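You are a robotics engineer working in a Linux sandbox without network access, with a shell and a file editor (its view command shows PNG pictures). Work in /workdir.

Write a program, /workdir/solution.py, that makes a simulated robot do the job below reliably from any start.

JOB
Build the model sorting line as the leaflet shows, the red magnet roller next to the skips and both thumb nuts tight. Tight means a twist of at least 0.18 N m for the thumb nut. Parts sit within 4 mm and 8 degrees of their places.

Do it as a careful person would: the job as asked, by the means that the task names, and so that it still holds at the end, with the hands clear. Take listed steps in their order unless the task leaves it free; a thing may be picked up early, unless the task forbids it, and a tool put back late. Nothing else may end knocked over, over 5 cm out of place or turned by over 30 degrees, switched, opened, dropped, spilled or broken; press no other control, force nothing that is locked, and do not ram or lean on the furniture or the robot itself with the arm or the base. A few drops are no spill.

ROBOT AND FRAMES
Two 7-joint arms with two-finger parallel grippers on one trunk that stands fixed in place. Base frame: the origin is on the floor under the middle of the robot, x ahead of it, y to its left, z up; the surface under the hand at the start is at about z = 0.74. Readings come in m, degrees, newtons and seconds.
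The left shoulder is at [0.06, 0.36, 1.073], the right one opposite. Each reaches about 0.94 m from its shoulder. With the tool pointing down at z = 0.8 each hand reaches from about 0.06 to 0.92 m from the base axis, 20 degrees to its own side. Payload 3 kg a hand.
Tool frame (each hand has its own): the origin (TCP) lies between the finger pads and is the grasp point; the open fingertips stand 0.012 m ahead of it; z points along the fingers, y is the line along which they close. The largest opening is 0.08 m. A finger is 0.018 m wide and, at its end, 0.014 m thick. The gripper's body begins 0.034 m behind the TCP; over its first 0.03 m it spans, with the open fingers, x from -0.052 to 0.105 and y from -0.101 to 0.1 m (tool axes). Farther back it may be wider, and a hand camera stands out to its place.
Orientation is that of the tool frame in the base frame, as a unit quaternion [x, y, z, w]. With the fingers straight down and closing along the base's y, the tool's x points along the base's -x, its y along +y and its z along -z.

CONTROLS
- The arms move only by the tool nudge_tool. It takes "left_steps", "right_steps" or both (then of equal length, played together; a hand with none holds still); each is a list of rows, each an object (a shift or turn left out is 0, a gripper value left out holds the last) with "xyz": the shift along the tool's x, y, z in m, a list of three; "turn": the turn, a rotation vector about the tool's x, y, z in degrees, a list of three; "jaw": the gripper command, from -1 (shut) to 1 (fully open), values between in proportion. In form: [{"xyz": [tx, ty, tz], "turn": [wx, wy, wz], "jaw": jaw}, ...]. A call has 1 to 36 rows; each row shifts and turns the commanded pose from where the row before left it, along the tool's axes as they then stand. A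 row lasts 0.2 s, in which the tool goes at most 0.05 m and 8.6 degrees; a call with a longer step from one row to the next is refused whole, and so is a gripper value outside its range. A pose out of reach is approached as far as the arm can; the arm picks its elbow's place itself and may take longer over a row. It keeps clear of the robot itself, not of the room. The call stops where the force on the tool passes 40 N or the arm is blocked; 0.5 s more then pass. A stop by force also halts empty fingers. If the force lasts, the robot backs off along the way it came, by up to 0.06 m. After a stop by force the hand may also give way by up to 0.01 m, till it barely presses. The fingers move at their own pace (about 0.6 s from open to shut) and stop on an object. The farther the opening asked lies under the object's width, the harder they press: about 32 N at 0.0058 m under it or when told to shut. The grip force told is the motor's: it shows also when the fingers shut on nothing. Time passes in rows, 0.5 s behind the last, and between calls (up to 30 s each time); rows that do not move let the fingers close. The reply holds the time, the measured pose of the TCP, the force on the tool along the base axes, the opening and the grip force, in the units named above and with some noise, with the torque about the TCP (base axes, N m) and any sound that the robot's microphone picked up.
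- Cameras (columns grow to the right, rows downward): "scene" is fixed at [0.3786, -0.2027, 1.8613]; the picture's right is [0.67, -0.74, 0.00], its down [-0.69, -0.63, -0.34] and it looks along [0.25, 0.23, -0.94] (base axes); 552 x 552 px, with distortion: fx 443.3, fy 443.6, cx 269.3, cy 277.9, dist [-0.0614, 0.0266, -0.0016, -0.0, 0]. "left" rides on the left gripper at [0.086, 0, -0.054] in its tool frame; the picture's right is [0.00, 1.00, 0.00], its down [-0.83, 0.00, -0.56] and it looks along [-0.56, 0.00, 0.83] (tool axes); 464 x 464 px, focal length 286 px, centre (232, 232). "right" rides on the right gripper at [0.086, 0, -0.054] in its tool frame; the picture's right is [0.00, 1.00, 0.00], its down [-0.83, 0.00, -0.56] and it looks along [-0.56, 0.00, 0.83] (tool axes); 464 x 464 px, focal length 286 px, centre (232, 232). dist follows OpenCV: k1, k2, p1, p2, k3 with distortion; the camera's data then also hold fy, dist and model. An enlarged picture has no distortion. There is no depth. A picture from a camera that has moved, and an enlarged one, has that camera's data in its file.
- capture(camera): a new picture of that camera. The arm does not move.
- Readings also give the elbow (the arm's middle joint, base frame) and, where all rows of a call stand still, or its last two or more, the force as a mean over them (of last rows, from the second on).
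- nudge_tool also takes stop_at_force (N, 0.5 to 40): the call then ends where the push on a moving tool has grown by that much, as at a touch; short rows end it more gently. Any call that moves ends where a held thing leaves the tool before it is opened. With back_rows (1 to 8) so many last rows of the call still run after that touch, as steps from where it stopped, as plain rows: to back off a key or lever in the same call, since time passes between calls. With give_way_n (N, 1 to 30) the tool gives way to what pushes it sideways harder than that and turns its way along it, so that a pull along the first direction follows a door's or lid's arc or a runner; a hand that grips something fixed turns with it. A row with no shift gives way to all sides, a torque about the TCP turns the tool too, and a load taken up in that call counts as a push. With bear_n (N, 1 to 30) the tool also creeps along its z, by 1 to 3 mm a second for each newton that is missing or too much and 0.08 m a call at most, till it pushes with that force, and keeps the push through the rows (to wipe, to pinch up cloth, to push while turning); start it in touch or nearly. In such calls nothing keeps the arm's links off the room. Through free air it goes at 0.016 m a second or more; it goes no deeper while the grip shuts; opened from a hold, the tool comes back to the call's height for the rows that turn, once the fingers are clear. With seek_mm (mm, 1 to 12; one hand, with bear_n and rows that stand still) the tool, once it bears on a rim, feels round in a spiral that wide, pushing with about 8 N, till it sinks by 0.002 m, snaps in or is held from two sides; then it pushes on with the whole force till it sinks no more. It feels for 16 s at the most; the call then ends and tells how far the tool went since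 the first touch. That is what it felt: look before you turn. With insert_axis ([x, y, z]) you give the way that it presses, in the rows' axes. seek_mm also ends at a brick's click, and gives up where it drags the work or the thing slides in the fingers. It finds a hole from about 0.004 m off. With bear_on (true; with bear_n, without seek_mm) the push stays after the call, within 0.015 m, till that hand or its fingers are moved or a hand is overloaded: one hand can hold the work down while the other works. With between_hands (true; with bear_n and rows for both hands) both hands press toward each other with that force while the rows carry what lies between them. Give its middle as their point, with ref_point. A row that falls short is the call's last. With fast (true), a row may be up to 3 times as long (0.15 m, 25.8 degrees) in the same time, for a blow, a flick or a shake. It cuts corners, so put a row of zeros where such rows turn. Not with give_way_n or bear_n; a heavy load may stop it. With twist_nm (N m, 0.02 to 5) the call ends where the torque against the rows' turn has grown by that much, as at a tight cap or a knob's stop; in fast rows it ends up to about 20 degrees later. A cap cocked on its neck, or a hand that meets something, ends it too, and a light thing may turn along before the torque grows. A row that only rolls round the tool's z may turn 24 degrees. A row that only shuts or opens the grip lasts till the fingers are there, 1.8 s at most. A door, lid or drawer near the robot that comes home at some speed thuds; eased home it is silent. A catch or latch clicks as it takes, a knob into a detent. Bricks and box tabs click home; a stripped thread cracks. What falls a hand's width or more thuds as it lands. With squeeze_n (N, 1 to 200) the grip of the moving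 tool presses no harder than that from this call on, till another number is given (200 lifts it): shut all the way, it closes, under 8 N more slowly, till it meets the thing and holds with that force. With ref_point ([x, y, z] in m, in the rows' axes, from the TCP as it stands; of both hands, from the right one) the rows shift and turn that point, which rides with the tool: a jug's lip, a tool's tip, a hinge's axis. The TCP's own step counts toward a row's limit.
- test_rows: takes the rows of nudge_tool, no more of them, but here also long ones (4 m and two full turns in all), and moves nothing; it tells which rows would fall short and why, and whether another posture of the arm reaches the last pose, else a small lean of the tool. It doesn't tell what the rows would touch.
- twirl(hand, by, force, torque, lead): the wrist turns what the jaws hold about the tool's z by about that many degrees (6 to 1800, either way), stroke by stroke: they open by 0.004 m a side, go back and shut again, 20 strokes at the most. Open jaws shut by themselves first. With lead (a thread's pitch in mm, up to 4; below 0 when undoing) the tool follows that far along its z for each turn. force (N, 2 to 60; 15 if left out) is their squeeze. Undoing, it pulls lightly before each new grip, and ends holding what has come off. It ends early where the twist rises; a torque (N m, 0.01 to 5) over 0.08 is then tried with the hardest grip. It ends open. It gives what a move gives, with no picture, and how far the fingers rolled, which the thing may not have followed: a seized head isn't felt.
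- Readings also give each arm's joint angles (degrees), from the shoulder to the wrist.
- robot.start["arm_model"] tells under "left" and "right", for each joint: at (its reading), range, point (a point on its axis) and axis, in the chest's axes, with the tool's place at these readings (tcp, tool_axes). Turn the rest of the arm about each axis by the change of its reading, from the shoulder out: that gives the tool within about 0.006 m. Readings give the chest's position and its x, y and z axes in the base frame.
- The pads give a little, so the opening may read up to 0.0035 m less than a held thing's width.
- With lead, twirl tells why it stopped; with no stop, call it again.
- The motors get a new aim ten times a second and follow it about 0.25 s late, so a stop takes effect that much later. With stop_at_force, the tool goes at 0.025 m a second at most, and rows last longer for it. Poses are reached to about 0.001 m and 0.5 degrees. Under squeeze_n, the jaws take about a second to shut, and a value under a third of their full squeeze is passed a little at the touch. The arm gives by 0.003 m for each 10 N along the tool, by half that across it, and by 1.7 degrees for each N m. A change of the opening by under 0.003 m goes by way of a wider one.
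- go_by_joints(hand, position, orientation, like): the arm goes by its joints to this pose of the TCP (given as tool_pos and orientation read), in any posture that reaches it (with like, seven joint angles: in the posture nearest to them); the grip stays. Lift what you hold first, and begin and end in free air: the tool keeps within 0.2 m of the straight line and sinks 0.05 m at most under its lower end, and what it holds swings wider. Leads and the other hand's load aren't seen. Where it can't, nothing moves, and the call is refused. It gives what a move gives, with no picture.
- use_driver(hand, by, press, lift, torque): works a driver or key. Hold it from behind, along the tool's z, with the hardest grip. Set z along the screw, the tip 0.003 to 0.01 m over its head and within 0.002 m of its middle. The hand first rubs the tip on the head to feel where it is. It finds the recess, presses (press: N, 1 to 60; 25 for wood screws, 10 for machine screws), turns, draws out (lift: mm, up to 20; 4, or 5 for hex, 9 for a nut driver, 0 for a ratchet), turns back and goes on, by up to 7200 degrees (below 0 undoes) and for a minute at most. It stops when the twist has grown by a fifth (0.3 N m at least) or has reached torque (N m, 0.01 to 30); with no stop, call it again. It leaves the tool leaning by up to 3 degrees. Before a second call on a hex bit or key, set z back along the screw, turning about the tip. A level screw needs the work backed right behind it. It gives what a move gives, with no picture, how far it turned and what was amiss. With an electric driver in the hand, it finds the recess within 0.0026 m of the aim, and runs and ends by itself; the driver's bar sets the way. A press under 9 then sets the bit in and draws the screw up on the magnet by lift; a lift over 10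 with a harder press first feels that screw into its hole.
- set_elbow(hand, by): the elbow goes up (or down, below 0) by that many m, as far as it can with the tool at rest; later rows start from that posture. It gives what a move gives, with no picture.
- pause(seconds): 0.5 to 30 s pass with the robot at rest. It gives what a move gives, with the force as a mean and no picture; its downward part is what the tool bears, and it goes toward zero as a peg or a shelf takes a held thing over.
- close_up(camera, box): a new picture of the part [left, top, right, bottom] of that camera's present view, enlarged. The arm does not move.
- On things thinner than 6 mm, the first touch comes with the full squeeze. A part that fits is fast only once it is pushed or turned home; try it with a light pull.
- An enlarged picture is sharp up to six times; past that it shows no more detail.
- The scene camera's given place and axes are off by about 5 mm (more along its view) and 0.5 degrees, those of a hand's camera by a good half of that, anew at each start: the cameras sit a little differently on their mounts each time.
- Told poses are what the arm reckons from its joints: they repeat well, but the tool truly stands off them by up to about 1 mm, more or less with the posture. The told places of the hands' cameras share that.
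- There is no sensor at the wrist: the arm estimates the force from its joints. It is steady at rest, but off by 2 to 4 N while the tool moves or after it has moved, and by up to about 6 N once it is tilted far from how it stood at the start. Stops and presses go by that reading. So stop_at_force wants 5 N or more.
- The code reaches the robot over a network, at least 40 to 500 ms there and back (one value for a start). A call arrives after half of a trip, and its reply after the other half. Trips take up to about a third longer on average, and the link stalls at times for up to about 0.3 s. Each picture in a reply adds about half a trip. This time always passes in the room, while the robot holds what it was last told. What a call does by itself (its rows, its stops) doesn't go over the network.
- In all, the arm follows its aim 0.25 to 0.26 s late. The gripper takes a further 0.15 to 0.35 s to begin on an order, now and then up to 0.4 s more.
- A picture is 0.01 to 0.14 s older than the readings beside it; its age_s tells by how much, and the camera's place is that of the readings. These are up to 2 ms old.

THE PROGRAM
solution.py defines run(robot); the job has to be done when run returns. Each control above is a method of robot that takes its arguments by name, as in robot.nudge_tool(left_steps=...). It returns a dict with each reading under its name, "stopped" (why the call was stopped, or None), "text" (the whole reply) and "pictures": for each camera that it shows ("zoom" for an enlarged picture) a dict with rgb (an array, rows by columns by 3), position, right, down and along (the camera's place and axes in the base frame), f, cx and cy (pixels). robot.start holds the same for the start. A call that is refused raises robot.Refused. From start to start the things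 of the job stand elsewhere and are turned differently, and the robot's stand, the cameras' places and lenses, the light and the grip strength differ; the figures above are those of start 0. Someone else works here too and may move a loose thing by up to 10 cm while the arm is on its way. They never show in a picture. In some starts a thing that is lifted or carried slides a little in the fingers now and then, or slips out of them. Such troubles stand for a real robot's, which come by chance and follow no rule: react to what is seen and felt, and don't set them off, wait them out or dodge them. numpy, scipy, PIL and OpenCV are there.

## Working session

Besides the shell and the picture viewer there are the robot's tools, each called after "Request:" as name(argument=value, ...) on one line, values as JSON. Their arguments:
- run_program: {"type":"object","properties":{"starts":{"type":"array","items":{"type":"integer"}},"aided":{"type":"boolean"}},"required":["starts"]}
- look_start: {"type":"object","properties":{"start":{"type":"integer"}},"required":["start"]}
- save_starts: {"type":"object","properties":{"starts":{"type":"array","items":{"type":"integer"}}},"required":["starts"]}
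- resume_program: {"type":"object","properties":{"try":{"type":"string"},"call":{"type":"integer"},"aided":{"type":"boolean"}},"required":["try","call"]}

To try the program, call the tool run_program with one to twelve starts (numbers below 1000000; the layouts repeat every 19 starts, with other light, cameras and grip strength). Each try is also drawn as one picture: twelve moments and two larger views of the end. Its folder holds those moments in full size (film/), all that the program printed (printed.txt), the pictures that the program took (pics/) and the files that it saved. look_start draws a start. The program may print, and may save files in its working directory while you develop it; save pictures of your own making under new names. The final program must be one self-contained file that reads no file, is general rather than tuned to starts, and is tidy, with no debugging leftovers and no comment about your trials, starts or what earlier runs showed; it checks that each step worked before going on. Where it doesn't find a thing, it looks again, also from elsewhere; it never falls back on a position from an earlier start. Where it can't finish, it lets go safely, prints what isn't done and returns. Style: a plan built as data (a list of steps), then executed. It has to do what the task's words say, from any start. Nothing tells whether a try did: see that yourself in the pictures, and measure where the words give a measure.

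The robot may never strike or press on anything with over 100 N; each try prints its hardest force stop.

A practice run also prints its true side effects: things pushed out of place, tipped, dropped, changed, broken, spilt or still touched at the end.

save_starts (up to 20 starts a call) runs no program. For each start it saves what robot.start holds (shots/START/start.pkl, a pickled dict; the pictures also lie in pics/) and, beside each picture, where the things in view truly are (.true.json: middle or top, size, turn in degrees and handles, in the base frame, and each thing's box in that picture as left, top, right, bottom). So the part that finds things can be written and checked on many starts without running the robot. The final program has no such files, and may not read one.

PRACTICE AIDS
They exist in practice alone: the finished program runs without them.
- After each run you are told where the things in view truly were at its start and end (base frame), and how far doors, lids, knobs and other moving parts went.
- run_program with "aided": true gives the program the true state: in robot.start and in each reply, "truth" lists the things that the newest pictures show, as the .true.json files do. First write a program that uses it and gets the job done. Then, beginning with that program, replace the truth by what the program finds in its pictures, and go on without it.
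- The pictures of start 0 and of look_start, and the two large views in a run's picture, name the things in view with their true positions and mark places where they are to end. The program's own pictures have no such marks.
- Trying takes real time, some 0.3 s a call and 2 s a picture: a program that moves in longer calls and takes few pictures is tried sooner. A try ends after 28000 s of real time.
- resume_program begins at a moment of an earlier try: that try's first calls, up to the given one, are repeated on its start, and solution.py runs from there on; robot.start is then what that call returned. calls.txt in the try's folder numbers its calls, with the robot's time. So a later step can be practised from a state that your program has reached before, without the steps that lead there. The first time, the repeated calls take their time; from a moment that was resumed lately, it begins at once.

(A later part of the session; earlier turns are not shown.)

```bash
cd /workdir && cat src/00_head.py src/10_geometry.py src/20_shapes.py
```

```text
"""Builds the model sorting line.

Each part is found by fitting its shape to the hand cameras' pictures, taken with a grasp that
suits both where it lies and where it goes, measured again in the fingers, and set into its
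place under a force limit. The order of work is the leaflet's, listed in PLAN.
"""

import contextlib
import copy
import functools
import itertools
from typing import NamedTuple

import cv2
import numpy as np
from scipy.spatial import ConvexHull
from scipy.spatial.transform import Rotation

# ---------------------------------------------------------------------------
# Geometry
# ---------------------------------------------------------------------------

MM = 0.001
X, Y, Z = np.eye(3)


def pose(position=(0, 0, 0), rotation=None):
    """A rigid motion as a 4 x 4 matrix."""
    result = np.eye(4)
    result[:3, 3] = position
    if rotation is not None:
        result[:3, :3] = rotation
    return result


def shift(x=0.0, y=0.0, z=0.0):
    """A translation given in mm."""
    return pose(np.array([x, y, z]) * MM)


def turn(axis, degrees):
    return pose(rotation=Rotation.from_rotvec(unit(axis) * np.radians(degrees)).as_matrix())


def inverse(motion):
    return pose(-motion[:3, :3].T @ motion[:3, 3], motion[:3, :3].T)


def moved(motion, points):
    return np.asarray(points) @ motion[:3, :3].T + motion[:3, 3]


def from_twist(twist):
    return pose(twist[:3], Rotation.from_rotvec(twist[3:]).as_matrix())


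def to_twist(motion):
    return np.r_[motion[:3, 3], Rotation.from_matrix(motion[:3, :3]).as_rotvec()]


def unit(vectors):
    vectors = np.asarray(vectors, float)
    return vectors / np.maximum(np.linalg.norm(vectors, axis=-1, keepdims=True), 1e-12)


def angle_between(a, b):
    return float(np.degrees(np.arccos(np.clip(unit(a) @ unit(b), -1, 1))))


def gap(a, b):
    """Distance (m) and turn (degrees) between two poses."""
    twist = to_twist(inverse(a) @ b)
    return float(np.linalg.norm(twist[:3])), float(np.degrees(np.linalg.norm(twist[3:])))


def turned_about(motion, rotation, centre=None):
    """The pose after a base-frame rotation about a point, by default its own origin."""
    centre = motion[:3, 3] if centre is None else centre
    return pose(centre) @ rotation @ pose(-centre) @ motion


def aligning(a, b):
    """The smallest rotation that takes direction a to direction b."""
    axis = np.cross(a, b)
    if np.linalg.norm(axis) < 1e-9:
        axis = np.cross(a, X if abs(unit(a)[0]) < 0.9 else Y)
    return turn(axis, angle_between(a, b))


def lifted(motion, mm):
    return shift(z=mm) @ motion


def wrapped(degrees):
    return (degrees + 180) % 360 - 180


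def ramp(values, zero, one):
    return np.clip((values - zero) / (one - zero), 0, 1)


def firmness(mm, degrees, frame=np.eye(4)):
    """The inverse covariance of a pose that may be off so far along and about the axes of a frame on it."""
    back = inverse(frame)
    carry = np.kron(np.eye(2), back[:3, :3])
    carry[:3, 3:] = np.cross(back[:3, 3], back[:3, :3].T).T
    carry /= np.r_[np.broadcast_to(mm, 3) * MM, np.radians(np.broadcast_to(degrees, 3))][:, None]
    return carry.T @ carry


class Solid:
    """A convex piece of a thing, made from corner points given in mm."""

    def __init__(self, corners, paint=None):
        corners = np.asarray(corners, float) * MM
        hull = ConvexHull(corners)
        self.paint = paint
        self.corners = corners[hull.vertices]
        self.planes = hull.equations[np.unique(hull.equations.round(5), axis=0, return_index=True)[1]]
        self.triangles = corners[hull.simplices]
        self.edges = []
        for face, neighbours in enumerate(hull.neighbors):
            for opposite, other in enumerate(neighbours):
                normals = hull.equations[[face, other], :3]
                if other > face and normals[0] @ normals[1] < 0.99999:
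                    self.edges.append((*corners[np.delete(hull.simplices[face], opposite)], *normals))

    def blocks(self, eye, points):
        """Which of the straight lines from the eye to the points pass through the solid."""
        near = self.planes[:, :3] @ eye + self.planes[:, 3]
        far = points @ self.planes[:, :3].T + self.planes[:, 3]
        with np.errstate(divide="ignore", invalid="ignore"):
            crossing = near / (near - far)
        enter = np.where(near > 0, np.where(far < 0, crossing, 2), 0).max(axis=1)
        leave = np.where((near <= 0) & (far > 0), crossing, 1).min(axis=1)
        return enter < leave

    def skin(self):
        """Points that cover the surface."""
        patches, spacing = [], 3 * MM
        for triangle in self.triangles:
            sides = np.linalg.norm(triangle - np.roll(triangle, 1, axis=0), axis=1)
            a, b, apex = np.roll(triangle, 1 - sides.argmin(), axis=0)
            for level in np.linspace(0, 1, int(sides.max() / spacing) + 2):
                across = np.linspace(0, 1, int(sides.min() * level / spacing) + 2)[:, None]
                patches.append(apex + level * (a + across * (b - a) - apex))
        points = np.vstack([self.corners] + patches)
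        return points[np.unique(np.round(points / (0.7 * spacing)).astype(int), axis=0, return_index=True)[1]]


def box(xs, ys, zs, paint=None, radius=0.0):
    """A box between the given limits, its edges rounded by the radius."""
    ball = unit([d for d in itertools.product((0, 0.4, 1), repeat=3) if max(d) == 1]) if radius else np.zeros((1, 3))
    corners = []
    for sides in itertools.product((0, 1), repeat=3):
        outward = np.array(sides) * 2 - 1
        corner = np.array([sorted(limits)[side] for limits, side in zip((xs, ys, zs), sides)])
        corners.append(corner + (ball - 1) * outward * radius)
    return Solid(np.vstack(corners), paint)


def extruded(outline, axis, limits, paint=None):
    """A convex outline in the two other axes, drawn out along one axis."""
    return Solid([np.insert(np.array(point, float), axis, limit) for point in outline for limit in limits], paint)


def circle(radius, centre=(0, 0), sides=32):
    angles = np.arange(sides) * 2 * np.pi / sides
    return np.c_[np.cos(angles), np.sin(angles)] * radius + centre


def rectangle(xs, ys):
    return np.array([(xs[0], ys[0]), (xs[1], ys[0]), (xs[1], ys[1]), (xs[0], ys[1])], float)


def lathed(profile, axis=2, centre=(0, 0), paint=None, sides=32):
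    """A convex body of revolution from (radius, height) pairs."""
    return Solid([np.insert(point, axis, height) for radius, height in profile
                  for point in circle(radius, centre, sides)], paint)


class Shape:
    """A thing's solids, and sample points on the edges that a camera can find.

    Outline samples lie between two faces of a painted solid. Rim samples lie round an
    opening (outline, height, facing up or down) whose inside looks darker than its face.
    Steps are edges (two ends, two normals) behind which the same paint lies in shade.
    A hollow thing has a body of its own, which the fingers have to keep clear of.
    """

    def __init__(self, solids, openings=(), body=None, steps=(), spacing=1.5 * MM):
        self.solids, self.body, self.steps = solids, body or solids, steps
        self.corners = np.vstack([solid.corners for solid in solids])
        self.centre = (self.corners.min(axis=0) + self.corners.max(axis=0)) / 2
        self.radius = np.linalg.norm(self.corners - self.centre, axis=1).max()
        edges = [(*edge, solid.paint) for solid in solids if solid.paint for edge in solid.edges]
        edges += [(*edge, "step") for edge in steps]
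        for outline, height, facing in openings:
            points = np.c_[outline, np.full(len(outline), height)] * MM
            for a, b in zip(points, np.roll(points, -1, axis=0)):
                edges.append((a, b, Z * facing, unit(np.cross(b - a, Z)), "rim"))
        rows, paints = [], []
        for a, b, first, second, paint in edges:
            length = np.linalg.norm(b - a)
            count = max(1, round(length / spacing))
            for fraction in (np.arange(count) + 0.5) / count:
                rows.append(np.r_[a + fraction * (b - a), (b - a) / length, first, second, length / count])
                paints.append(paint)
        rows = np.array(rows).reshape(-1, 13)
        self.points, self.tangents, self.first, self.second = np.split(rows[:, :12], 4, axis=1)
        self.lengths, self.paints = rows[:, 12], np.array(paints)

    def blocks(self, eye, points, paint=None):
        hit = np.zeros(len(points), bool)
        rays = points - eye
        along = np.clip((self.centre - eye) @ rays.T / (rays * rays).sum(axis=1), 0, 1)
        close = np.linalg.norm(eye + along[:, None] * rays - self.centre, axis=1) < self.radius
        if close.any():
            for solid in self.solids:
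                if paint is None or solid.paint == paint:
                    hit[close] |= solid.blocks(eye, points[close])
        return hit


class Obstacles:
    """Placed shapes that a moving one is to keep clear of."""

    def __init__(self, items):
        solids = [(solid, place) for shape, place in items for solid in shape.body]
        self.planes = [solid.planes @ inverse(place) for solid, place in solids]
        corners = [moved(place, solid.corners) for solid, place in solids]
        self.low = np.array([points.min(axis=0) for points in corners]).reshape(-1, 3)
        self.high = np.array([points.max(axis=0) for points in corners]).reshape(-1, 3)

    def clearance(self, items, enough):
        """The least gap (m) to the placed shapes, counted up to enough."""
        least = enough
        for solid, place in ((solid, place) for shape, place in items for solid in shape.body):
            corners = moved(place, solid.corners)
            near = (self.low < corners.max(axis=0) + least) & (self.high > corners.min(axis=0) - least)
            near = np.flatnonzero(near.all(axis=1))
            skin = moved(place, solid.skin) if len(near) else None
            for index in near:
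                points = skin[((skin > self.low[index] - least) & (skin < self.high[index] + least)).all(axis=1)]
                if len(points):
                    planes = self.planes[index]
                    least = min(least, (points @ planes[:, :3].T + planes[:, 3]).max(axis=1).min())
                if least <= 0:
                    return 0.0
        return least


# ---------------------------------------------------------------------------
# The gripper and the kit (sizes in mm)
# ---------------------------------------------------------------------------

COLOURS = {
    "blue": (22, 52, 112), "teal": (10, 125, 120), "green": (45, 120, 30), "yellow": (200, 155, 10),
    "orange": (215, 105, 12), "red": (190, 35, 25), "black": (30, 30, 30), "white": (180, 166, 147),
    "slate": (80, 87, 92), "wood": (194, 160, 109),
}

DOWN = np.diag([-1.0, 1.0, -1.0, 1.0])
NOMINAL_MOUNT = shift(86, 0, -53.7) @ turn(Y, -34.22) @ turn(Z, 90)
WIDEST = 80 * MM

PAD_SIDE = [(side * x, z) for side in (-1, 1) for x, z in ((9, -5), (9, 8), (8.4, 10.1), (7, 11.5), (5, 12))]
OPEN_PADS = Shape([extruded(PAD_SIDE, 1, (side * 40, side * 49.5), "black") for side in (-1, 1)], spacing=0.7 * MM)
SHANK = Solid([(x, y, z) for half, ys, z in ((9.5, (8, 14), -4), (10.5, (13, 25.5), -25), (10.5, (13, 25.5), -35))
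               for x in (-half, half) for y in ys])
FINGER = Shape([extruded(PAD_SIDE, 1, (0, 14)), SHANK])
HAND = Shape([
    box((-20, 20), (-103, 103), (-108, -34)),
    box((-52, -20), (-17, 17), (-81, -43)),
    extruded([(110, -67), (95, -46), (72, -61), (87, -82)], 1, (-13, 13)),
    extruded([(20, -102), (20, -90), (80, -66), (84, -76)], 1, (-5, 5)),
    box((-45, 45), (-105, 105), (-152, -105)),
    lathed([(46, -105), (65, -150), (65, -290)], sides=12),
])


def fingers(tool, opening):
    return [(FINGER, tool @ turn(Z, side) @ pose(Y * opening / 2)) for side in (0, 180)]


def gripper(tool, opening):
    return [(HAND, tool), *fingers(tool, opening)]


# The base's own frame lies in the middle of its top, with y toward the chute's end.
SLOT_X, SLOT_Y, SKIP_X, SKIP_Y, CHUTE_Y, STUD_X, STUD_Y = 34, 7, 33, -125, 129, 56, 25
RECESS, STUD_TOP, BOARD_TOP, TABLE_TOP = 10, 107.7, -15, -23
NOTCH_PITCH, NOTCH_FLOOR, FRAME_TOP, PILLAR_TOP, BRIDGE_TOP = 36, 45, 56, 85, 8
SIDES = (1, -1)

RECESSES = {(0, CHUTE_Y): (15.55, 15.55), **{(side * SLOT_X, SLOT_Y): (4.5, 90.6) for side in SIDES},
            **{(side * SKIP_X, SKIP_Y): (28, 23) for side in SIDES}}


@functools.cache
def base_shape(filled=()):
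    """The base, without the rims of the recesses that are filled, and with the side frames that stand in it."""
    studs = [lathed([(3, 0), (3, STUD_TOP - 1.5), (1.7, STUD_TOP)], centre=(side * STUD_X, STUD_Y), paint="steel", sides=24)
             for side in SIDES]
    rims = [(rectangle((-a, a), (-b, b)) + centre, 0, 1) for centre, (a, b) in RECESSES.items() if centre not in filled]
    seats = [shift(x, y, -RECESS) for x, y in filled if y == SLOT_Y]
    frames = [Solid(moved(seat, solid.corners) / MM, solid.paint) for seat in seats for solid in FRAME.shape.solids]
    steps = [(*moved(seat, step[:2]), *step[2:]) for seat in seats for step in FRAME.shape.steps]
    return Shape([box((-72, 72), (-155, 155), (BOARD_TOP, 0), "slate"), *studs, *frames], rims, steps=steps, spacing=2 * MM)


BASE = base_shape()

# The kit's board holds the base between stops, so its holders have fixed places in that frame.
TABLE = Shape([box((-450, 450), (-800, 800), (TABLE_TOP - 30, TABLE_TOP))])
SLAB = Shape([box((-72, 72), (-155, 155), (BOARD_TOP, -RECESS / 2))])
BOARD = Shape([box((-91, 210), (-393, 407), (TABLE_TOP, BOARD_TOP))])
HOLDERS = Shape(
    [box(xs, ys, (BOARD_TOP, top)) for xs, ys, top in (
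        ((106, 195), (193, 391), -3), ((-12, -4), (190, 393), 0), ((54, 62), (190, 393), 0),
        ((136, 187), (-243, -192), -5), ((6, 14), (-382, -338), -7), ((76, 84), (-382, -338), -7))]
    + [box((x * 50, x * 81), (y * 135, y * 164), (BOARD_TOP, -7)) for x in SIDES for y in SIDES])
LABEL = Shape([box((-83, -65), (284, 393), (BOARD_TOP, BOARD_TOP + 0.2))])
LEAFLET = Shape([extruded([(228, TABLE_TOP), (228, -18), (262, 0), (385, 245), (440, TABLE_TOP)], 1, (-160, 235))])


class Grasp(NamedTuple):
    tool: np.ndarray  # the tool's pose in the part's frame
    width: float
    cost: float
    makeshift: bool = False  # it serves to fetch or turn the part, but not to set it in


def pinches(points, closing, width, approach=-Z, cost=0.0, pitches=(0, 12, 25, 38, 47)):
    """Grasps at the points, either way round and pitched about the line on which the fingers close."""
    axes = np.c_[np.cross(closing, approach), closing, approach]
    return [Grasp(pose(np.array(point) * MM, axes) @ turn(Z, flip) @ shift(z=4) @ turn(Y, pitch) @ shift(z=-4),
                  width * MM, cost + abs(pitch) / 40)
            for point in points for flip in (0, 180) for pitch in sorted({*pitches, *(-p for p in pitches)})]


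def makeshifts(*arguments, **options):
    return [grasp._replace(makeshift=True) for grasp in pinches(*arguments, cost=0.5, **options)]


def turns(axis, count, centre=(0, 0, 0)):
    return [shift(*centre) @ turn(axis, 360 * k / count) @ inverse(shift(*centre)) for k in range(count)]


class Kind:
    """A kind of part: how it looks, may lie and may be held.

    Twins are the motions that leave it looking the same and aliases those that nearly do. Rests
    are the directions in its own frame that may point up, and spindle is the axis of a round part.
    """

    def __init__(self, name, shape, twins, rests, grasps, spindle=None, aliases=()):
        self.name, self.shape, self.twins, self.grasps = name, shape, np.array(twins), grasps
        self.spindle, self.aliases = spindle, aliases
        self.over = turns(X, 2, shape.centre / MM)[1]
        self.paint = shape.solids[0].paint
        self.rests = [unit(up) for up in rests]

    def resting(self, attitude, spot):
        """The part's pose, turned so, with its middle over the spot and its lowest point as high."""
        middle, lowest = moved(attitude, self.shape.centre), moved(attitude, self.shape.corners)[:, 2].min()
        return pose(spot - np.r_[middle[:2], lowest]) @ attitude

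    def off_rest(self, place):
        """By how many degrees a pose is tilted from the nearest way of lying."""
        ups = np.vstack([self.twins[:, :3, :3] @ up for up in self.rests])
        return angle_between(ups[np.argmax(ups @ place[2, :3])], place[2, :3])

    def righted(self, place):
        """The same pose; a round part that is lying is rolled so that its z or y faces up."""
        if self.spindle is None or abs(place[2, :3] @ self.spindle) > 0.9:
            return place
        up = place[2, :3] - self.spindle * (place[2, :3] @ self.spindle)
        return place @ aligning(Y if self.spindle @ Z else Z, up)

    def nearest_twin(self, place, aim):
        """The twin of the aim that lies closest to a pose."""
        twins = aim @ self.twins
        aim = twins[np.einsum("kij,ij->k", twins[:, :3, :3], place[:3, :3]).argmax()]
        if self.spindle is not None:
            aim = aim @ from_twist(np.r_[0, 0, 0, self.spindle * (to_twist(inverse(aim) @ place)[3:] @ self.spindle)])
        return aim

    def off_seat(self, place, seat):
        """How far (m) and by how many degrees a pose is from a seat; a nut may be turned in any way about its stud."""
        seat = self.nearest_twin(place, seat)
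        angle = angle_between(place[:3, 2], seat[:3, 2]) if self is NUT else gap(place, seat)[1]
        return np.linalg.norm(moved(place, self.shape.centre) - moved(seat, self.shape.centre)), angle


def frame_shape():
    cuts = [-90] + [k * NOTCH_PITCH + side * 3.75 for k in range(-2, 3) for side in (-1, 1)] + [90]
    teeth = []
    for a, b in zip(cuts[::2], cuts[1::2]):
        tops = [(y - np.sign(y - (a + b) / 2) * 1.9 * (abs(y) < 90), FRAME_TOP) for y in (a, b)]
        outline = tops + [(y, z) for y in (a, b) for z in (NOTCH_FLOOR - 1, FRAME_TOP - 2.5)]
        teeth.append(extruded(outline, 0, (-3.85, 3.85), "blue"))
    steps = [(a * (0.7, 1, 1), b * (0.7, 1, 1), *normals) for tooth in teeth for a, b, *normals in tooth.edges
             if a[0] != b[0] and a[2] > (FRAME_TOP - 3) * MM and abs(a[1]) < 85 * MM]
    return Shape([box((-3.85, 3.85), (-90, 90), (0, NOTCH_FLOOR), "blue")] + teeth, steps=steps, spacing=1 * MM)


def roller(name, paint):
    drum = lathed([(9.1, -28), (10, -27.1), (10, 27.1), (9.1, 28)], 0, paint=paint)
    axles = [lathed([(2.8, side * 28), (2.8, side * 41)], 0, paint="steel", sides=16) for side in SIDES]
    grasps = (pinches([(x, 0, 3.5) for x in (0, 6, -6)], Y, 20, pitches=(0, 12))
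              + makeshifts([(x, 0, 5) for x in (0, 20, -20)], Y, 20, pitches=(0, 25, 38))
              + makeshifts([(0, y, 16) for y in (0, 4)], X, 56, pitches=(0,)))
    return Kind(name, Shape([drum] + axles), [a @ b for a in turns(X, 36) for b in turns(Z, 2)], [Z], grasps, X)


def skip(name, paint):
    levels = ((25.2, 20.4, 2.6, 0), (26.75, 21.9, 4.2, 1.6), (27.1, 22, 4.2, 39.3), (26.4, 21.3, 3.5, 40))
    hull = Solid([(*(point + np.sign(point.round(6)) * (a - radius, b - radius)), z) for a, b, radius, z in levels
                  for point in moved(turn(Z, 9), np.c_[circle(radius, sides=20), np.zeros(20)])[:, :2]], paint)
    walls = ([box((side * 24.2, side * 27), (-22, 22), (0, 40)) for side in SIDES]
             + [box((-27, 27), (side * 19.3, side * 22), (0, 40)) for side in SIDES] + [box((-27, 27), (-22, 22), (0, 3))])
    grasps = (pinches([(0, 0, 36)], Y, 44) + pinches([(0, 0, 36)], X, 54)
              + pinches([(0, 20.65, 37)], Y, 2.7, cost=0.3, pitches=(0, 12, 25))
              + pinches([(25.6, 0, 37)], X, 2.8, cost=0.3, pitches=(0, 12, 25))
              + makeshifts([(0, 0, 4)], Y, 44, Z) + makeshifts([(0, 0, 4)], X, 54, Z)
              + makeshifts([(22, 0, 12)], Y, 44, -X) + makeshifts([(0, 17, 12)], X, 54, -Y))
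    return Kind(name, Shape([hull], [(rectangle((-24.2, 24.2), (-19.3, 19.3)), 40, 1)], walls),
                turns(Z, 2), [Z, X, Y, -Z], grasps, aliases=[turn(Z, 90)])


BASE_PLATE = Kind("base", BASE, turns(Z, 1), [Z], [])
FRAME = Kind("side frame", frame_shape(), turns(Z, 2), [Z, X],
             [grasp for y in (18, 45, 54, 64) for grasp in pinches([(0, y, 48)], X, 8, cost=y / 200, pitches=(0, 12))]
             + makeshifts([(9.9, y, 28) for y in (-54, -18, 18, 54)], Z, FRAME_TOP, -X, pitches=(0,))
             + makeshifts([(11.3, y, 28) for y in (-54, 54)], Z, FRAME_TOP, -X, pitches=(12, 25)),
             aliases=[shift(y=side * NOTCH_PITCH) for side in SIDES])
ROLLER, MAGNET_ROLLER = roller("black roller", "black"), roller("red magnet roller", "red")
YELLOW_SKIP, GREEN_SKIP = skip("yellow skip", "yellow"), skip("green skip", "green")
CHUTE = Kind(
    "feed chute",
    Shape([box((-14.9, 14.9), (-14.9, 14.9), (0, 62.5), "orange", 1),
           extruded([(25.8, 62.3), (25.8, 86), (-29.7, 63.8), (-29.7, 62.3)], 0, (-22, 22), "orange")]
          + [extruded([(25.8, 62.3), (25.8, 98.7), (-29.7, 77), (-29.7, 62.3)], 0, (side * 22, side * 25), "orange")
             for side in SIDES]),
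    turns(Z, 1), [Z, (1, 0, 0.16), (-1, 0, 0.16), (0, -1, 0.17), (0, 1, 0.24), (0, 0.39, -1)],
    pinches([(0, 2, 79), (0, 12, 82)], X, 50) + pinches([(side * 23, -2, 74) for side in SIDES], Y, 55.5, cost=1.5)
    + [grasp for closing in (X, Y) for height, pitches in ((14, range(0, 140, 15)), (30, (60, 75, 90, 105)), (45, (60, 75, 90)))
       for grasp in makeshifts([(0, 0, height)], closing, 29.8, Z, pitches=pitches)],
    aliases=turns(Z, 4)[1:])
PILLAR = Kind(
    "pillar",
    Shape([lathed([(10, 0), (10, PILLAR_TOP)], paint="white")],
          [(circle(3.5, sides=16), PILLAR_TOP, 1), (circle(3.5, sides=16), 0, -1)]),
    [a @ b for a in turns(Z, 24) for b in turns(X, 2, (0, 0, PILLAR_TOP / 2))], [Z, Y],
    pinches([(0, 0, 81)], X, 20) + pinches([(0, 3, 81)], X, 20, cost=0.5, pitches=(38, 47))
    + makeshifts([(0, 4, 12), (0, 4, 35), (0, 7, 5)], X, 20, -Y, pitches=(0, 25, 45)), Z)
BRIDGE = Kind(
    "camera bridge",
    Shape([box((-70, 70), (-12.9, 12.9), (0, BRIDGE_TOP), "teal"), box((-17, 17), (-12, 12), (BRIDGE_TOP, 26), "black", 3),
           lathed([(7, 0), (7, -4), (6, -5)], paint="black", sides=24)],
          [(circle(3.85, (side * STUD_X, 0), 16), height, facing) for side in SIDES
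           for height, facing in ((BRIDGE_TOP, 1), (0, -1))]),
    turns(Z, 2), [Z, Y, -Z],
    pinches([(0, 0, 22)], Y, 24) + pinches([(0, 0, 22)], X, 34)
    + pinches([(0, side * 5, 24.5) for side in SIDES], X, 34, cost=0.3, pitches=(38, 47, 55))
    + makeshifts([(x, 0, z) for x in (40, 58) for z in (12, 15)], Y, 25.8)
    + makeshifts([(x, 0, -2) for x in (0, 40)], Y, 25.8, Z)
    + makeshifts([(side * 58, 6, 4) for side in SIDES], Z, BRIDGE_TOP, -Y, pitches=(0, 25)))
FLATS = turn(Z, 15)[:3, 1]
NUT = Kind(
    "thumb nut",
    Shape([lathed([(15, 4.5), (15, 16)], paint="black", sides=12), lathed([(7, 0), (7, 4.5)], paint="black", sides=24)],
          [(circle(3.35, sides=16), 16, 1), (circle(3.35, sides=16), 0, -1)], spacing=1 * MM),
    turns(Z, 12), [Z, (0.55, 0.15, 0.82), (0.97, 0.26, 0), -Z],
    pinches([(0, 0, 16.5)], FLATS, 29) + pinches([(0, 0, 20)], FLATS, 29, cost=0.4)
    + makeshifts([(0, 0, 1.5), (0, 0, -1)], FLATS, 29, Z) + makeshifts([FLATS * 6 + Z * 8], Z, 16, -FLATS, pitches=(0,)))
```

```bash
cd /workdir && cat src/40_arm.py src/70_job.py
```

```text
# ---------------------------------------------------------------------------
# One arm, with its gripper and camera
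# ---------------------------------------------------------------------------

ACROSS = 0.22  # how far (m) a hand may reach over to the other side

# How a part may have turned (degrees) and slid (mm along the tool's x and z) between the pads.
SLIDES = [(pitch, x, z) for pitch in (0, -7, 7, -16, 16, -28, 28) for x, z in ((0, 0), (0, 4), (-4, 1), (4, 1), (0, 9))]


class Setback(Exception):
    """Something did not go as planned; the step may be tried again."""


class Held(NamedTuple):
    kind: Kind
    grasp: Grasp


def jaw(opening):
    return min(1.0, 2 * opening / WIDEST - 1)


def way_out(tool):
    """The poses by which the open hand leaves a part: back along its fingers, then up."""
    back = tool @ shift(z=-22)
    return [back, lifted(back, 48)]


class Arm:
    def __init__(self, robot, name):
        self.robot, self.name = robot, name
        self.side = 1 if name == "left" else -1
        self.mount, self.offset, self.gain = NOMINAL_MOUNT, np.zeros(3), np.ones(3)
        self.held, self.lost = None, None
        self.read(robot.start)
        model = robot.start["arm_model"][name]
        joints, tool_z = np.array(model["point"]), self.tool[:3, 2]
        self.shoulder = np.array(robot.start["chest position"]) + joints[0] @ np.array(robot.start["chest axes"])
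        self.stretch = np.linalg.norm(joints[3] - joints[0]) + np.linalg.norm(joints[4] - joints[3])
        self.tool_length = (model["tcp"] - joints[4]) @ tool_z
        self.wrist_offset = np.linalg.norm(np.cross(model["tcp"] - joints[4], tool_z))
        self.roll_sign = np.sign(model["axis"][6] @ tool_z)
        self.roll_middle, self.roll_span = np.mean(model["range"][6]), np.ptp(model["range"][6]) / 2

    def read(self, reply):
        def reading(name):
            return reply[f"{self.name}_{name}"]

        self.tool = pose(reading("tool_pos") + self.offset, Rotation.from_quat(reading("orientation")).as_matrix())
        self.opening, self.roll = reading("opening"), reading("joint angles")[6]
        self.force, self.torque = np.array(reading("wrist_force")), np.array(reading("torque"))

    def call(self, control, **arguments):
        try:
            reply = getattr(self.robot, control)(**arguments)
        except self.robot.Refused as refusal:
            raise Setback(f"{control} was refused: {refusal}") from refusal
        self.read(reply)
        return reply

    def load(self, tool=None):
        """The held part as a placed shape, with the tool at a pose or where it is."""
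        tool = self.tool if tool is None else tool
        return [(self.held.kind.shape, tool @ inverse(self.held.grasp.tool))] if self.held else []

    def bulk(self, tool=None, opening=None):
        """The gripper and what it holds, as placed shapes."""
        tool = self.tool if tool is None else tool
        return gripper(tool, opening or self.opening) + self.load(tool)

    def loss(self, how):
        """Notes where the held part was last, and returns the setback of having lost it."""
        (_, place), = self.load()
        self.held, self.lost = None, (self.held.kind, place)
        return Setback(f"the {self.lost[0].name} {how}")

    # -- reach ----------------------------------------------------------------

    def posture(self, tool):
        """Reach to spare (m), the wrist's roll and the wrist's bearing from the shoulder (degrees) at a pose."""
        to_shoulder = self.shoulder - moved(tool, -Z * self.tool_length)
        x, y, z = to_shoulder @ tool[:3, :3]
        spare = self.stretch - np.hypot(np.hypot(x, y) - self.wrist_offset, z)
        roll = self.roll_middle + wrapped(-self.roll_sign * np.degrees(np.arctan2(y, x)) - self.roll_middle)
        return spare, roll, np.degrees(np.arctan2(-to_shoulder[1], -to_shoulder[0]))

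    def strain(self, tool):
        """0 for an easy pose, more for an awkward one, infinite for one out of reach."""
        spare, roll, _ = self.posture(tool)
        to_stop = self.roll_span - abs(roll - self.roll_middle)
        if spare < 3 * MM or to_stop < 10 or tool[1, 3] * self.side < -ACROSS:
            return np.inf
        return 1.5 * ramp(spare, 18 * MM, 0) + ramp(to_stop, 35, 10) + abs(roll) / 900

    def sweep(self, start, goal):
        """Poses from start to goal along a straight line, turning the way that the wrist can."""
        swings = [aligning(-Z, tool[:3, 2]) for tool in (start, goal)]
        levelled = [inverse(swing) @ tool @ DOWN for swing, tool in zip(swings, (start, goal))]
        yaws = [np.degrees(np.arctan2(tool[1, 0], tool[0, 0])) for tool in levelled]
        _, roll, bearing = np.subtract(self.posture(goal), (0, self.roll, self.posture(start)[2]))
        rough = bearing - self.roll_sign * roll
        yaw = rough + wrapped(yaws[1] - yaws[0] - rough)
        swings = [to_twist(swing) for swing in swings]
        offset = goal[:3, 3] - start[:3, 3]
        count = 1 + int(max(np.linalg.norm(offset) / 0.029, (abs(yaw) + angle_between(start[:3, 2], goal[:3, 2])) / 8.3))
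        return [pose(start[:3, 3] + offset * part) @ from_twist(swings[0] + (swings[1] - swings[0]) * part)
                @ turn(Z, yaws[0] + yaw * part) @ DOWN for part in np.arange(1, count + 1) / count]

    # -- motion ---------------------------------------------------------------

    def nudge(self, rows, **limits):
        """Runs the rows, and says why they were stopped, if they were."""
        for first in range(0, len(rows), 36):
            reply = self.call("nudge_tool", **{f"{self.name}_steps": rows[first:first + 36]}, **limits)
            if self.held and self.opening < max(self.held.grasp.width - 6 * MM, self.held.grasp.width / 3):
                raise self.loss("slipped out of the fingers")
            if reply["stopped"]:
                return reply["stopped"]
        return None

    def glide(self, poses, step=30, opening=None, **limits):
        """Goes through the poses in rows of at most step mm, and says why it was stopped, if it was."""
        rows, here = [], self.tool
        for goal in poses:
            distance, angle = gap(here, goal)
            count = 1 + int(max(distance / (step * MM), angle / min(8.4, step)))
            start, twist = here, to_twist(inverse(here) @ goal)
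            for part in np.arange(1, count + 1) / count:
                there = start @ from_twist(twist * part)
                row, here = to_twist(inverse(here) @ there), there
                rows.append({"xyz": row[:3].tolist(), "turn": np.degrees(row[3:]).tolist()})
        if opening is not None:
            rows[0]["jaw"] = jaw(opening)
        return self.nudge([*rows, {}], **limits)

    def move(self, poses, within=2.0, step=30, opening=None):
        """Goes through free air, and corrects the last pose until it is met within so many mm."""
        for _ in range(3):
            stopped = self.glide(poses, step, opening)
            if stopped:
                raise Setback(f"the {self.name} arm was stopped: {stopped}")
            poses, opening = poses[-1:], None
            distance, angle = gap(self.tool, poses[0])
            if distance < within * MM and angle < within:
                return
        if distance > max(within, 5) * MM or angle > 4:
            raise Setback(f"the {self.name} arm does not reach its pose")

    def set_jaws(self, opening, **limits):
        self.nudge([{"jaw": jaw(opening)}, {}], **limits)

    def grip(self, tool, opening, width):
        """Comes down to a pose from above it, and shuts the fingers on something so wide."""
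        back, high = way_out(tool)
        self.move([high, back], within=3, opening=opening)
        self.move([tool @ shift(z=-17)], within=1.2)
        if self.glide([tool], step=4, stop_at_force=9):
            self.glide([back, high])
            raise Setback("the fingers met something on their way down")
        self.set_jaws(0, give_way_n=12)
        if not -4.5 * MM < self.opening - width < 2.5 * MM or self.opening < MM:
            self.let_go(opening)
            raise Setback("the fingers did not close on the part")

    def let_go(self, opening):
        """Opens the fingers and draws them clear."""
        self.held = None
        self.set_jaws(opening)
        back, high = way_out(self.tool)
        self.glide([back], step=8)
        self.move([high], within=5)

    def press(self, force, **search):
        """Bears straight down with a force."""
        return self.nudge([{}] * 6, bear_n=force, insert_axis=(-self.tool[2, :3]).tolist(), **search)

    def screw(self, travel, pitch, torque):
        """Turns a nut down by at most travel (mm) with the hardest grip; says whether the twist rose to the torque."""
        angle = 360 * travel / pitch
        while angle > 30:
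            reply = self.call("twirl", hand=self.name, by=min(angle, 1800), lead=pitch, torque=torque, force=60)
            if reply["stopped"]:
                return "torque asked" in reply["stopped"]
            angle -= max(reply["fingers rolled"], 90)
        return False

    # -- camera ---------------------------------------------------------------

    def look(self, balance=False):
        """The whole view, evened out in brightness. To balance is to find the camera's colour cast from it."""
        picture = self.robot.capture(camera=self.name)["pictures"][self.name]
        if balance:
            rough = View(picture, self, 1).wood_gain()
            self.gain = rough * View(picture, self, rough).wood_gain()
        brightness = View(picture, self, self.gain).wood_gain().mean()
        return View(picture, self, self.gain * np.clip(brightness, 0.8, 1.3))

    def close_up(self, view, points):
        """An enlarged picture of the part of the view round the points, exposed like the view."""
        pixels = np.clip(view.project(points)[0], 0, view.size)
        half = int(np.clip(np.ptp(pixels, axis=0).max() * 0.55 + 8, 39, view.size.min() / 2))
        if half > 0.36 * view.size.min():
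            return view
        middle = (pixels.min(axis=0) + pixels.max(axis=0)) / 2
        left, top = (int(value) - half for value in np.clip(middle, half, view.size - half))
        box_px = [left, top, left + 2 * half, top + 2 * half]
        picture = self.robot.close_up(camera=self.name, box=box_px)["pictures"]["zoom"]
        exposure = view.smooth[top:top + 2 * half, left:left + 2 * half].mean() / (picture["rgb"] * self.gain).mean()
        return View(picture, self, self.gain * exposure)

    def calibrate(self, view, base):
        """Finds how the camera sits, from the open pads and the level base; returns the base's fit."""
        halves = [BASE.corners[BASE.corners[:, 1] * side > 0] for side in SIDES]
        base_views = [view] + [self.close_up(view, moved(base, half)) for half in halves]
        pad_views = [self.close_up(view, moved(self.tool, pad.corners)) for pad in OPEN_PADS.solids]
        for pad_view in pad_views:
            pad_view.fingers = [(Shape([SHANK]), place) for _, place in pad_view.fingers]
        fit = fit_shape(BASE, base, base_views, firmness(10, 3), reaches=(6, 4, 2, 1, 0.5, 0.5))
        seen = inverse(view.camera) @ fit.place
        for reaches in ((8, 6, 4, 2, 1), (3, 2, 1, 0.5), (1, 0.5)):
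            self.mount = inverse(self.tool) @ turned_about(view.camera, aligning((view.camera @ seen)[:3, 2], Z))
            pads = fit_shape(OPEN_PADS, self.tool, pad_views, firmness(4, (0.01, 0.01, 0.4)), reaches=reaches)
            self.mount = inverse(pads.place) @ view.camera
        return fit._replace(place=view.camera @ seen, support=min(fit.support, pads.support + 0.2))

    def measure_held(self, view, others):
        """Finds how the part now sits between the pads."""
        kind, grasp = self.held
        (shape, place), = self.load()
        views = [self.close_up(view, moved(place, shape.corners))]
        firm = firmness((5, 0.5, 5), (1.5, 10, 1.5), grasp.tool)
        best = None
        for pitch, x, z in SLIDES:
            slid = self.tool @ shift(x, 0, z) @ turn(Y, pitch) @ inverse(grasp.tool)
            fit = fit_shape(shape, slid, views, firm, others, (4, 2.5, 1.5, 1, 0.5))
            if best is None or fit.evidence > best.evidence + 8 * MM:
                best = fit
            if best.support > 0.95 or (best.support > 0.75 and pitch):
                break
        if best.support < 0.5:
            raise Setback(f"the {kind.name} is not seen in the fingers")
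        self.held = Held(kind, grasp._replace(tool=inverse(best.place) @ self.tool))


def viewpoint(point, distance, pitch, yaw):
    """The tool pose whose camera faces a point; at a pitch of 0 the fingers hang straight down."""
    attitude = turn(Z, yaw) @ turn(Y, pitch) @ DOWN
    return pose(point) @ attitude @ pose(-moved(NOMINAL_MOUNT, Z * distance))


# ---------------------------------------------------------------------------
# The job
# ---------------------------------------------------------------------------

class Step(NamedTuple):
    stage: int  # the leaflet's number
    action: str  # a method of Job
    kind: Kind
    where: str
    seat: np.ndarray  # the pose that the part is to have in the base's frame
    depth: float  # how far (mm) it goes down from where it meets its holder


NOTCH_SEAT = NOTCH_FLOOR - RECESS + 2.8
NUT_SEAT, THREAD, PITCH = PILLAR_TOP + BRIDGE_TOP, 6.2, 1.0
TIGHT, CHECKED = 0.35, 0.28  # N m, the twist that a nut is given and the one that it has to bear afterward
ENDS = (("far", 1), ("near", -1))
PLAN = [
    *(Step(2, "fit", FRAME, f"in the {end} slot", shift(side * SLOT_X, SLOT_Y, -RECESS), RECESS) for end, side in ENDS),
    *(Step(3, "fit", kind, f"in notch {k + 1} from the skips", shift(0, SLOT_Y + (k - 2) * NOTCH_PITCH, NOTCH_SEAT),
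           FRAME_TOP - NOTCH_FLOOR) for k, kind in enumerate([MAGNET_ROLLER] + 4 * [ROLLER])),
    Step(4, "fit", YELLOW_SKIP, "in the far pocket", shift(SKIP_X, SKIP_Y, -RECESS), RECESS),
    Step(4, "fit", GREEN_SKIP, "in the near pocket", shift(-SKIP_X, SKIP_Y, -RECESS), RECESS),
    Step(4, "fit", CHUTE, "in the square pocket", shift(0, CHUTE_Y, -RECESS), RECESS),
    *(Step(5, "fit", PILLAR, f"over the {end} stud", shift(side * STUD_X, STUD_Y, 0), STUD_TOP) for end, side in ENDS),
    Step(6, "fit", BRIDGE, "on the pillars", shift(0, STUD_Y, PILLAR_TOP), STUD_TOP - PILLAR_TOP),
    *(Step(7, "fit", NUT, f"on the {end} stud", shift(side * STUD_X, STUD_Y, NUT_SEAT + THREAD),
           STUD_TOP - NUT_SEAT - THREAD) for end, side in ENDS),
    *(Step(7, "tighten", NUT, f"on the {end} stud", shift(side * STUD_X, STUD_Y, NUT_SEAT), THREAD) for end, side in ENDS),
]

FIRST_LOOKS = [(0.63, 0.0), (0.55, 0.0), (0.63, 0.15), (0.63, -0.15), (0.5, 0.25), (0.5, -0.25)]
SURVEY_SPOTS = [(70, 290), (40, -270), (150, -340), (140, -90), (-100, -300), (20, -450), (140, 130), (-130, 0),
                (-100, 300), (20, 480), (0, 0), (230, -300), (-250, -200), (-250, 200)]
< truncated lines 286-393 >
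...d."""
        bench = self.bench
        for thing in [thing for thing in bench.loose if thing.doubted]:
            self.look_closer(thing)
        if sum(map(bench.lacking, KIT)) > self.not_found:
            self.survey(KIT, SURVEY_ANGLES[:1])
        for angle in SURVEY_ANGLES[::-1]:
            if not bench.at_hand(kind):
                self.survey([kind], [angle])
        bench.loose = [thing for thing in bench.loose if not thing.doubted]
        self.not_found = sum(map(bench.lacking, KIT))
        if not bench.at_hand(kind):
            raise Impasse(f"no {kind.name} is to be found")

    # -- taking ---------------------------------------------------------------

    def choose(self, step):
        """The move that serves a step best. Where another part hinders it, that one is dealt with first."""
        bench, seat = self.bench, self.bench.base @ step.seat
        in_way = bench.in_way(step.kind, seat)
        things = [thing for thing in in_way if thing.kind is step.kind][:1] or bench.at_hand(step.kind)
        for thing in in_way:
            if thing not in things:
                if not self.make_room(thing, step):
                    self.drag(thing)
                raise Setback(f"the {thing.kind.name} lies where the {step.kind.name} goes")
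        move = best_move(self.arms, bench, things, seat, self.tried)
        if move is None or move.cost > AWKWARD:
            spots = [seat[:3, 3]] + [thing.middle for thing in things]
            near = {np.linalg.norm(other.middle - spots, axis=1).min(): other for other in bench.loose if other not in things}
            for other in (near[distance] for distance in sorted(near) if distance < 0.16):
                easier = best_move(self.arms, bench.without(other), things, seat, self.tried)
                if easier and (move is None or easier.cost < move.cost - 2) and self.make_room(other, step):
                    raise Setback(f"the {other.kind.name} was in the way")
        for thing in things if self.setbacks else ():
            move = move or self.roundabout(thing, seat)
        if move is None:
            stuck = f"no {step.kind.name} can be taken as it was seen to lie"
            if self.setbacks[-1:] != [stuck] or not any(map(self.drag, things)):
                for thing in things:
                    self.look_closer(thing)
            raise Setback(stuck)
        return move

    def roundabout(self, thing, seat):
        """A move after which a part can be put down upright, or else be handed over, or at least be turned; or None."""
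        bench, kind = self.bench.without(thing), thing.kind
        moves = ways_to_take(self.arms, self.bench, thing, self.tried)
        grasps = {self.other(arm): grasps_for(bench, arm, kind, seat) for arm in self.arms}
        sequels = (lambda arm, held: spare_stance(bench, arm, held, [Z], margin=3),
                   lambda arm, held: best_handover(bench, arm, self.other(arm), held, grasps[arm]),
                   lambda arm, held: spare_stance(bench, arm, held, kind.rests, margin=3))
        return next((move for sequel in sequels for move in moves if sequel(move.arm, Held(kind, move.grasp))), None)

    def make_room(self, thing, step):
        """Puts a part's own step first, if that belongs to the same stage, or the part aside; says if either can be."""
        for other in self.todo:
            if other.kind is thing.kind is not step.kind and other.stage == step.stage and len(self.setbacks) < 3:
                self.todo.insert(0, self.todo.pop(self.todo.index(other)))
                return True
        for move in ways_to_take(self.arms, self.bench, thing, self.tried):
            if spare_stance(self.bench, move.arm, Held(thing.kind, move.grasp), [Z, thing.place[2, :3]], margin=3):
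                self.take(move)
                return self.put_down(move.arm)
        return False

    def drag(self, thing):
        """Draws a part into the open under the fingertips; says whether there was room for that."""
        plan = best_drag(self.arms, self.bench, thing)
        if plan:
            arm, tool, step = plan
            self.travel(arm, lifted(tool, 15), opening=0, within=2)
            arm.glide([lifted(tool, -3)], step=3, stop_at_force=6)
            pressed = lifted(arm.tool, -1.5)
            arm.glide([pressed, pose(step) @ pressed], step=4, stop_at_force=25)
            thing.place, thing.doubted = pose(step) @ thing.place, True
            arm.move([lifted(arm.tool, 50)], within=5)
        return plan is not None

    def take(self, move):
        (arm, thing, grasp, _), bench, kind = move, self.bench, move.thing.kind
        self.tried.append(grasp)
        for looks in range(4):
            stance = Site(bench, kind, thing.place, thing, margin=2).stance(arm, grasp)
            if stance is None:
                raise Setback(f"there is no room to take the {kind.name}")
            distance, angle = gap(arm.tool, way_out(stance.tool)[1])
            if looks and distance < 12 * MM and angle < 12:
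                break
            self.travel(arm, way_out(stance.tool)[1], stance.opening)
            if not bench.examine(arm, thing):
                raise Setback(f"the {kind.name} is not where it was")
        else:
            raise Setback(f"the {kind.name} is seen in a new place at each look")
        arm.grip(stance.tool, stance.opening, grasp.width)
        bench.loose.remove(thing)
        arm.held = Held(kind, grasp)
        arm.glide([lifted(arm.tool, mm) for mm in (3, 7, 12, 20, 35, 50)])
        arm.measure_held(arm.look(), bench.in_sight())

    def put_down(self, arm, upright=False):
        """Sets the held part down where there is room, as nearly upright as it can be; says whether it did."""
        kind, ((_, place),) = arm.held.kind, arm.load()
        stance = spare_stance(self.bench, arm, arm.held, [Z] if upright else [*kind.rests, place[2, :3]], margin=1)
        if stance:
            self.travel(arm, lifted(stance.tool, 20))
            arm.glide([lifted(stance.tool, -8)], step=3, stop_at_force=6)
            self.release(arm, stance.opening)
        return stance is not None

    def release(self, arm, opening):
        kind, ((_, place),) = arm.held.kind, arm.load()
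        self.bench.loose.append(Thing(kind, place, doubted=True))
        arm.let_go(opening)

    def hand_over(self, giver, seat):
        """Passes the held part to the other hand, so that it can go into the seat; says whether it did."""
        bench, taker, kind = self.bench, self.other(giver), giver.held.kind
        plan = best_handover(bench, giver, taker, giver.held, grasps_for(bench, taker, kind, seat))
        if plan:
            self.travel(giver, plan.place @ giver.held.grasp.tool)
            giver.measure_held(giver.look(), [])
            (shape, place), = giver.load()
            self.go(taker, way_out(place @ plan.grasp.tool)[1], plan.taker_opening)
            close = taker.close_up(taker.look(), moved(place, shape.corners))
            fit = fit_shape(shape, place, [close], firmness(2, 1, pose(shape.centre)), gripper(giver.tool, giver.opening))
            place = fit.place if fit.support > WELL_SEEN else place
            taker.grip(place @ plan.grasp.tool, plan.taker_opening, plan.grasp.width)
            taker.held = Held(kind, plan.grasp)
            giver.let_go(plan.giver_opening)
        return plan is not None

    # -- setting in -----------------------------------------------------------

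    def seating(self, arm, step, swing=180):
        """The stance that seats the held part. Where there is none, the part has to be gripped anew."""
        (kind, grasp), seat = arm.held, self.bench.base @ step.seat
        stance = None if grasp.makeshift else Site(self.bench, kind, seat, margin=1).stance(arm, grasp, swing=swing)
        if stance is None:
            if not self.put_down(arm, upright=True) and not self.hand_over(arm, seat):
                self.put_down(arm)
            raise Setback(f"the {kind.name} could not go in as it was held")
        return stance

    def aim(self, arm, step):
        """Brings the part over its holder, measures both in one view, and returns the stance that seats it."""
        bench, astray = self.bench, "the base was not where it had been"
        self.travel(arm, lifted(self.seating(arm, step).tool, step.depth + 22))
        view = arm.look()
        arm.measure_held(view, bench.in_sight())
        holder = moved(bench.base @ lifted(step.seat, step.depth), step.kind.shape.corners * (1, 1, 0))
        if not bench.refit_base([view, arm.close_up(view, holder)], arm.load()) and astray not in self.setbacks:
            self.find_base(self.other(arm))
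            raise Setback(astray)
        return self.seating(arm, step, swing=20)

    def lower(self, arm, step, stance):
        """Lowers the part into its holder, feeling for the way in where it is blocked."""
        def above_seat():
            (_, place), = arm.load()
            return (place[2, 3] - self.bench.base[2, 3] - step.seat[2, 3]) / MM

        def target(height):
            """The seating pose at a height, shifted so that the part's foot is right in spite of the wrist's lag."""
            lag = (arm.tool[:3, :3] - stance.tool[:3, :3]) @ moved(inverse(stance.tool), stance.place[:3, 3])
            return pose(-lag * (1, 1, 0) / 2) @ lifted(stance.tool, height)

        arm.move([lifted(stance.tool, step.depth + 9)], step=10)
        arm.move([target(step.depth + 3)], within=1, step=3)
        for height, pace in [(step.depth - 7, 2), (6, 5)] * (step.depth > 15) + [(-1.5, 2)]:
            if above_seat() < height + 1:
                continue
            blocked = arm.glide([target(height)], step=pace, stop_at_force=8)
            for search in ({}, {"seek_mm": 3}, {}):
                if blocked and above_seat() > max(height, 0) + 2.2:
                    arm.press(8, **search)
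            if above_seat() > max(height, 0) + 2.2:
                arm.glide([lifted(arm.tool, step.depth + 12 - above_seat())], step=5)
                raise Setback(f"the {step.kind.name} does not go in")

    def confirm(self, arm, step, thing):
        """Checks by eye, from a second side if need be, that the part stays in its seat with the hand clear."""
        def seated():
            fit = bench.sight(arm.look(), kind, starts, thing)
            thing.place, thing.doubted = fit.place, fit.support < WELL_SEEN
            return bench.adopt(kind, step.seat)

        bench, kind, place = self.bench, step.kind, thing.place
        starts = [kind.nearest_twin(place, bench.base @ step.seat), place, lifted(place, 4)]
        if not (seated() or self.face(arm, thing.middle, 0.22, 0, 0) and seated()):
            raise Setback(f"the {kind.name} is not seen {step.where}")

    # -- the plan's actions ---------------------------------------------------

    def fit(self, step):
        bench, arm = self.bench, self.holder()
        if arm and (arm.held.kind is not step.kind or len(self.setbacks) % 4 == 3):
            self.put_down(arm)
        if self.holder() is None:
            self.take_stock(step.kind)
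            if bench.adopt(step.kind, step.seat):
                return
            self.take(self.choose(step))
        arm = self.holder()
        stance = self.aim(arm, step)
        self.lower(arm, step, stance)
        self.release(arm, stance.opening)
        self.confirm(arm, step, bench.loose[-1])

    def tighten(self, step):
        """Runs a nut down its stud, and checks that it ends on the bridge and bears the twist."""
        def height():
            seat = bench.base @ step.seat
            starts = [lifted(seat, mm) @ turn(Z, yaw) for mm in (0, THREAD / 2, THREAD) for yaw in (0, 15)]
            fit = bench.without(nut).sight(arm.look(), NUT, starts)
            if fit.support < WELL_SEEN:
                raise Setback(f"the {NUT.name} is not seen {step.where}")
            return float(np.clip((fit.place[2, 3] - seat[2, 3]) / MM, 0, THREAD))

        def grip_at(mm):
            tools = lifted(bench.base @ step.seat, mm) @ NUT.twins @ grasp.tool
            return min(tools, key=lambda tool: abs(arm.posture(tool)[1]))

        bench, arm = self.bench, self.arms[len(self.setbacks) // 2 % 2]
        grasp = min(NUT.grasps, key=lambda grasp: grasp.cost)
        opening = grasp.width + 11 * MM
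        nut = min(bench.built, key=lambda part: gap(part.seat, step.seat)[0])
        self.travel(arm, way_out(grip_at(THREAD))[1], opening)
        bench.refit_base([arm.look()])
        above = height()
        arm.grip(grip_at(above), opening, grasp.width)
        try:
            arm.nudge([{"turn": [0, 0, 15]}] * 4 + [{}], bear_n=4, twist_nm=TIGHT)  # catches the thread
            arm.screw(above + 1.5, PITCH, TIGHT)
            tight = arm.screw(0.5, PITCH, CHECKED)
        finally:
            arm.let_go(opening)
        if height() > 2 or not tight:
            raise Setback(f"the {NUT.name} {step.where} is not tight")
        nut.seat = step.seat

    # -- running the plan -----------------------------------------------------

    def work(self):
        """Does the steps in turn, trying again after a setback."""
        while self.todo:
            step = self.todo[0]
            try:
                getattr(self, step.action)(step)
                self.todo, self.setbacks, self.tried = self.todo[1:], [], []
            except Setback as setback:
                print(f"Setback: {setback}")
                self.setbacks.append(str(setback))
                self.note_losses(step)
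                if len(self.setbacks) >= TRIES:
                    raise Impasse(setback) from setback

    def note_losses(self, step):
        """Expects a part that left the fingers on the ground below, or in its seat if it was right over that."""
        bench = self.bench
        bench.upset = True
        for arm in self.arms:
            if arm.lost:
                (kind, place), arm.lost = arm.lost, None
                expected = kind.nearest_twin(place, bench.base @ step.seat)
                if kind is not step.kind or np.linalg.norm((expected - place)[:2, 3]) > 4 * MM:
                    expected = kind.resting(pose(rotation=place[:3, :3]), bench.floor_under(moved(place, kind.shape.centre)))
                bench.loose.append(Thing(kind, expected, doubted=True))

    def finish(self):
        """Puts down what is still held, and takes the hands away."""
        for arm in sorted(self.arms, key=lambda arm: arm.held is None):
            with contextlib.suppress(Setback):
                if arm.held:
                    self.put_down(arm)
                self.park(arm)


def run(robot):
    job = Job(robot)
    try:
        job.get_bearings()
        job.work()
    except (Impasse, Setback) as reason:
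        print(f"Stopped: {reason}")
    finally:
        job.finish()
    for step in job.todo:
        print(f"Not done: {step.action} the {step.kind.name} {step.where}")
```

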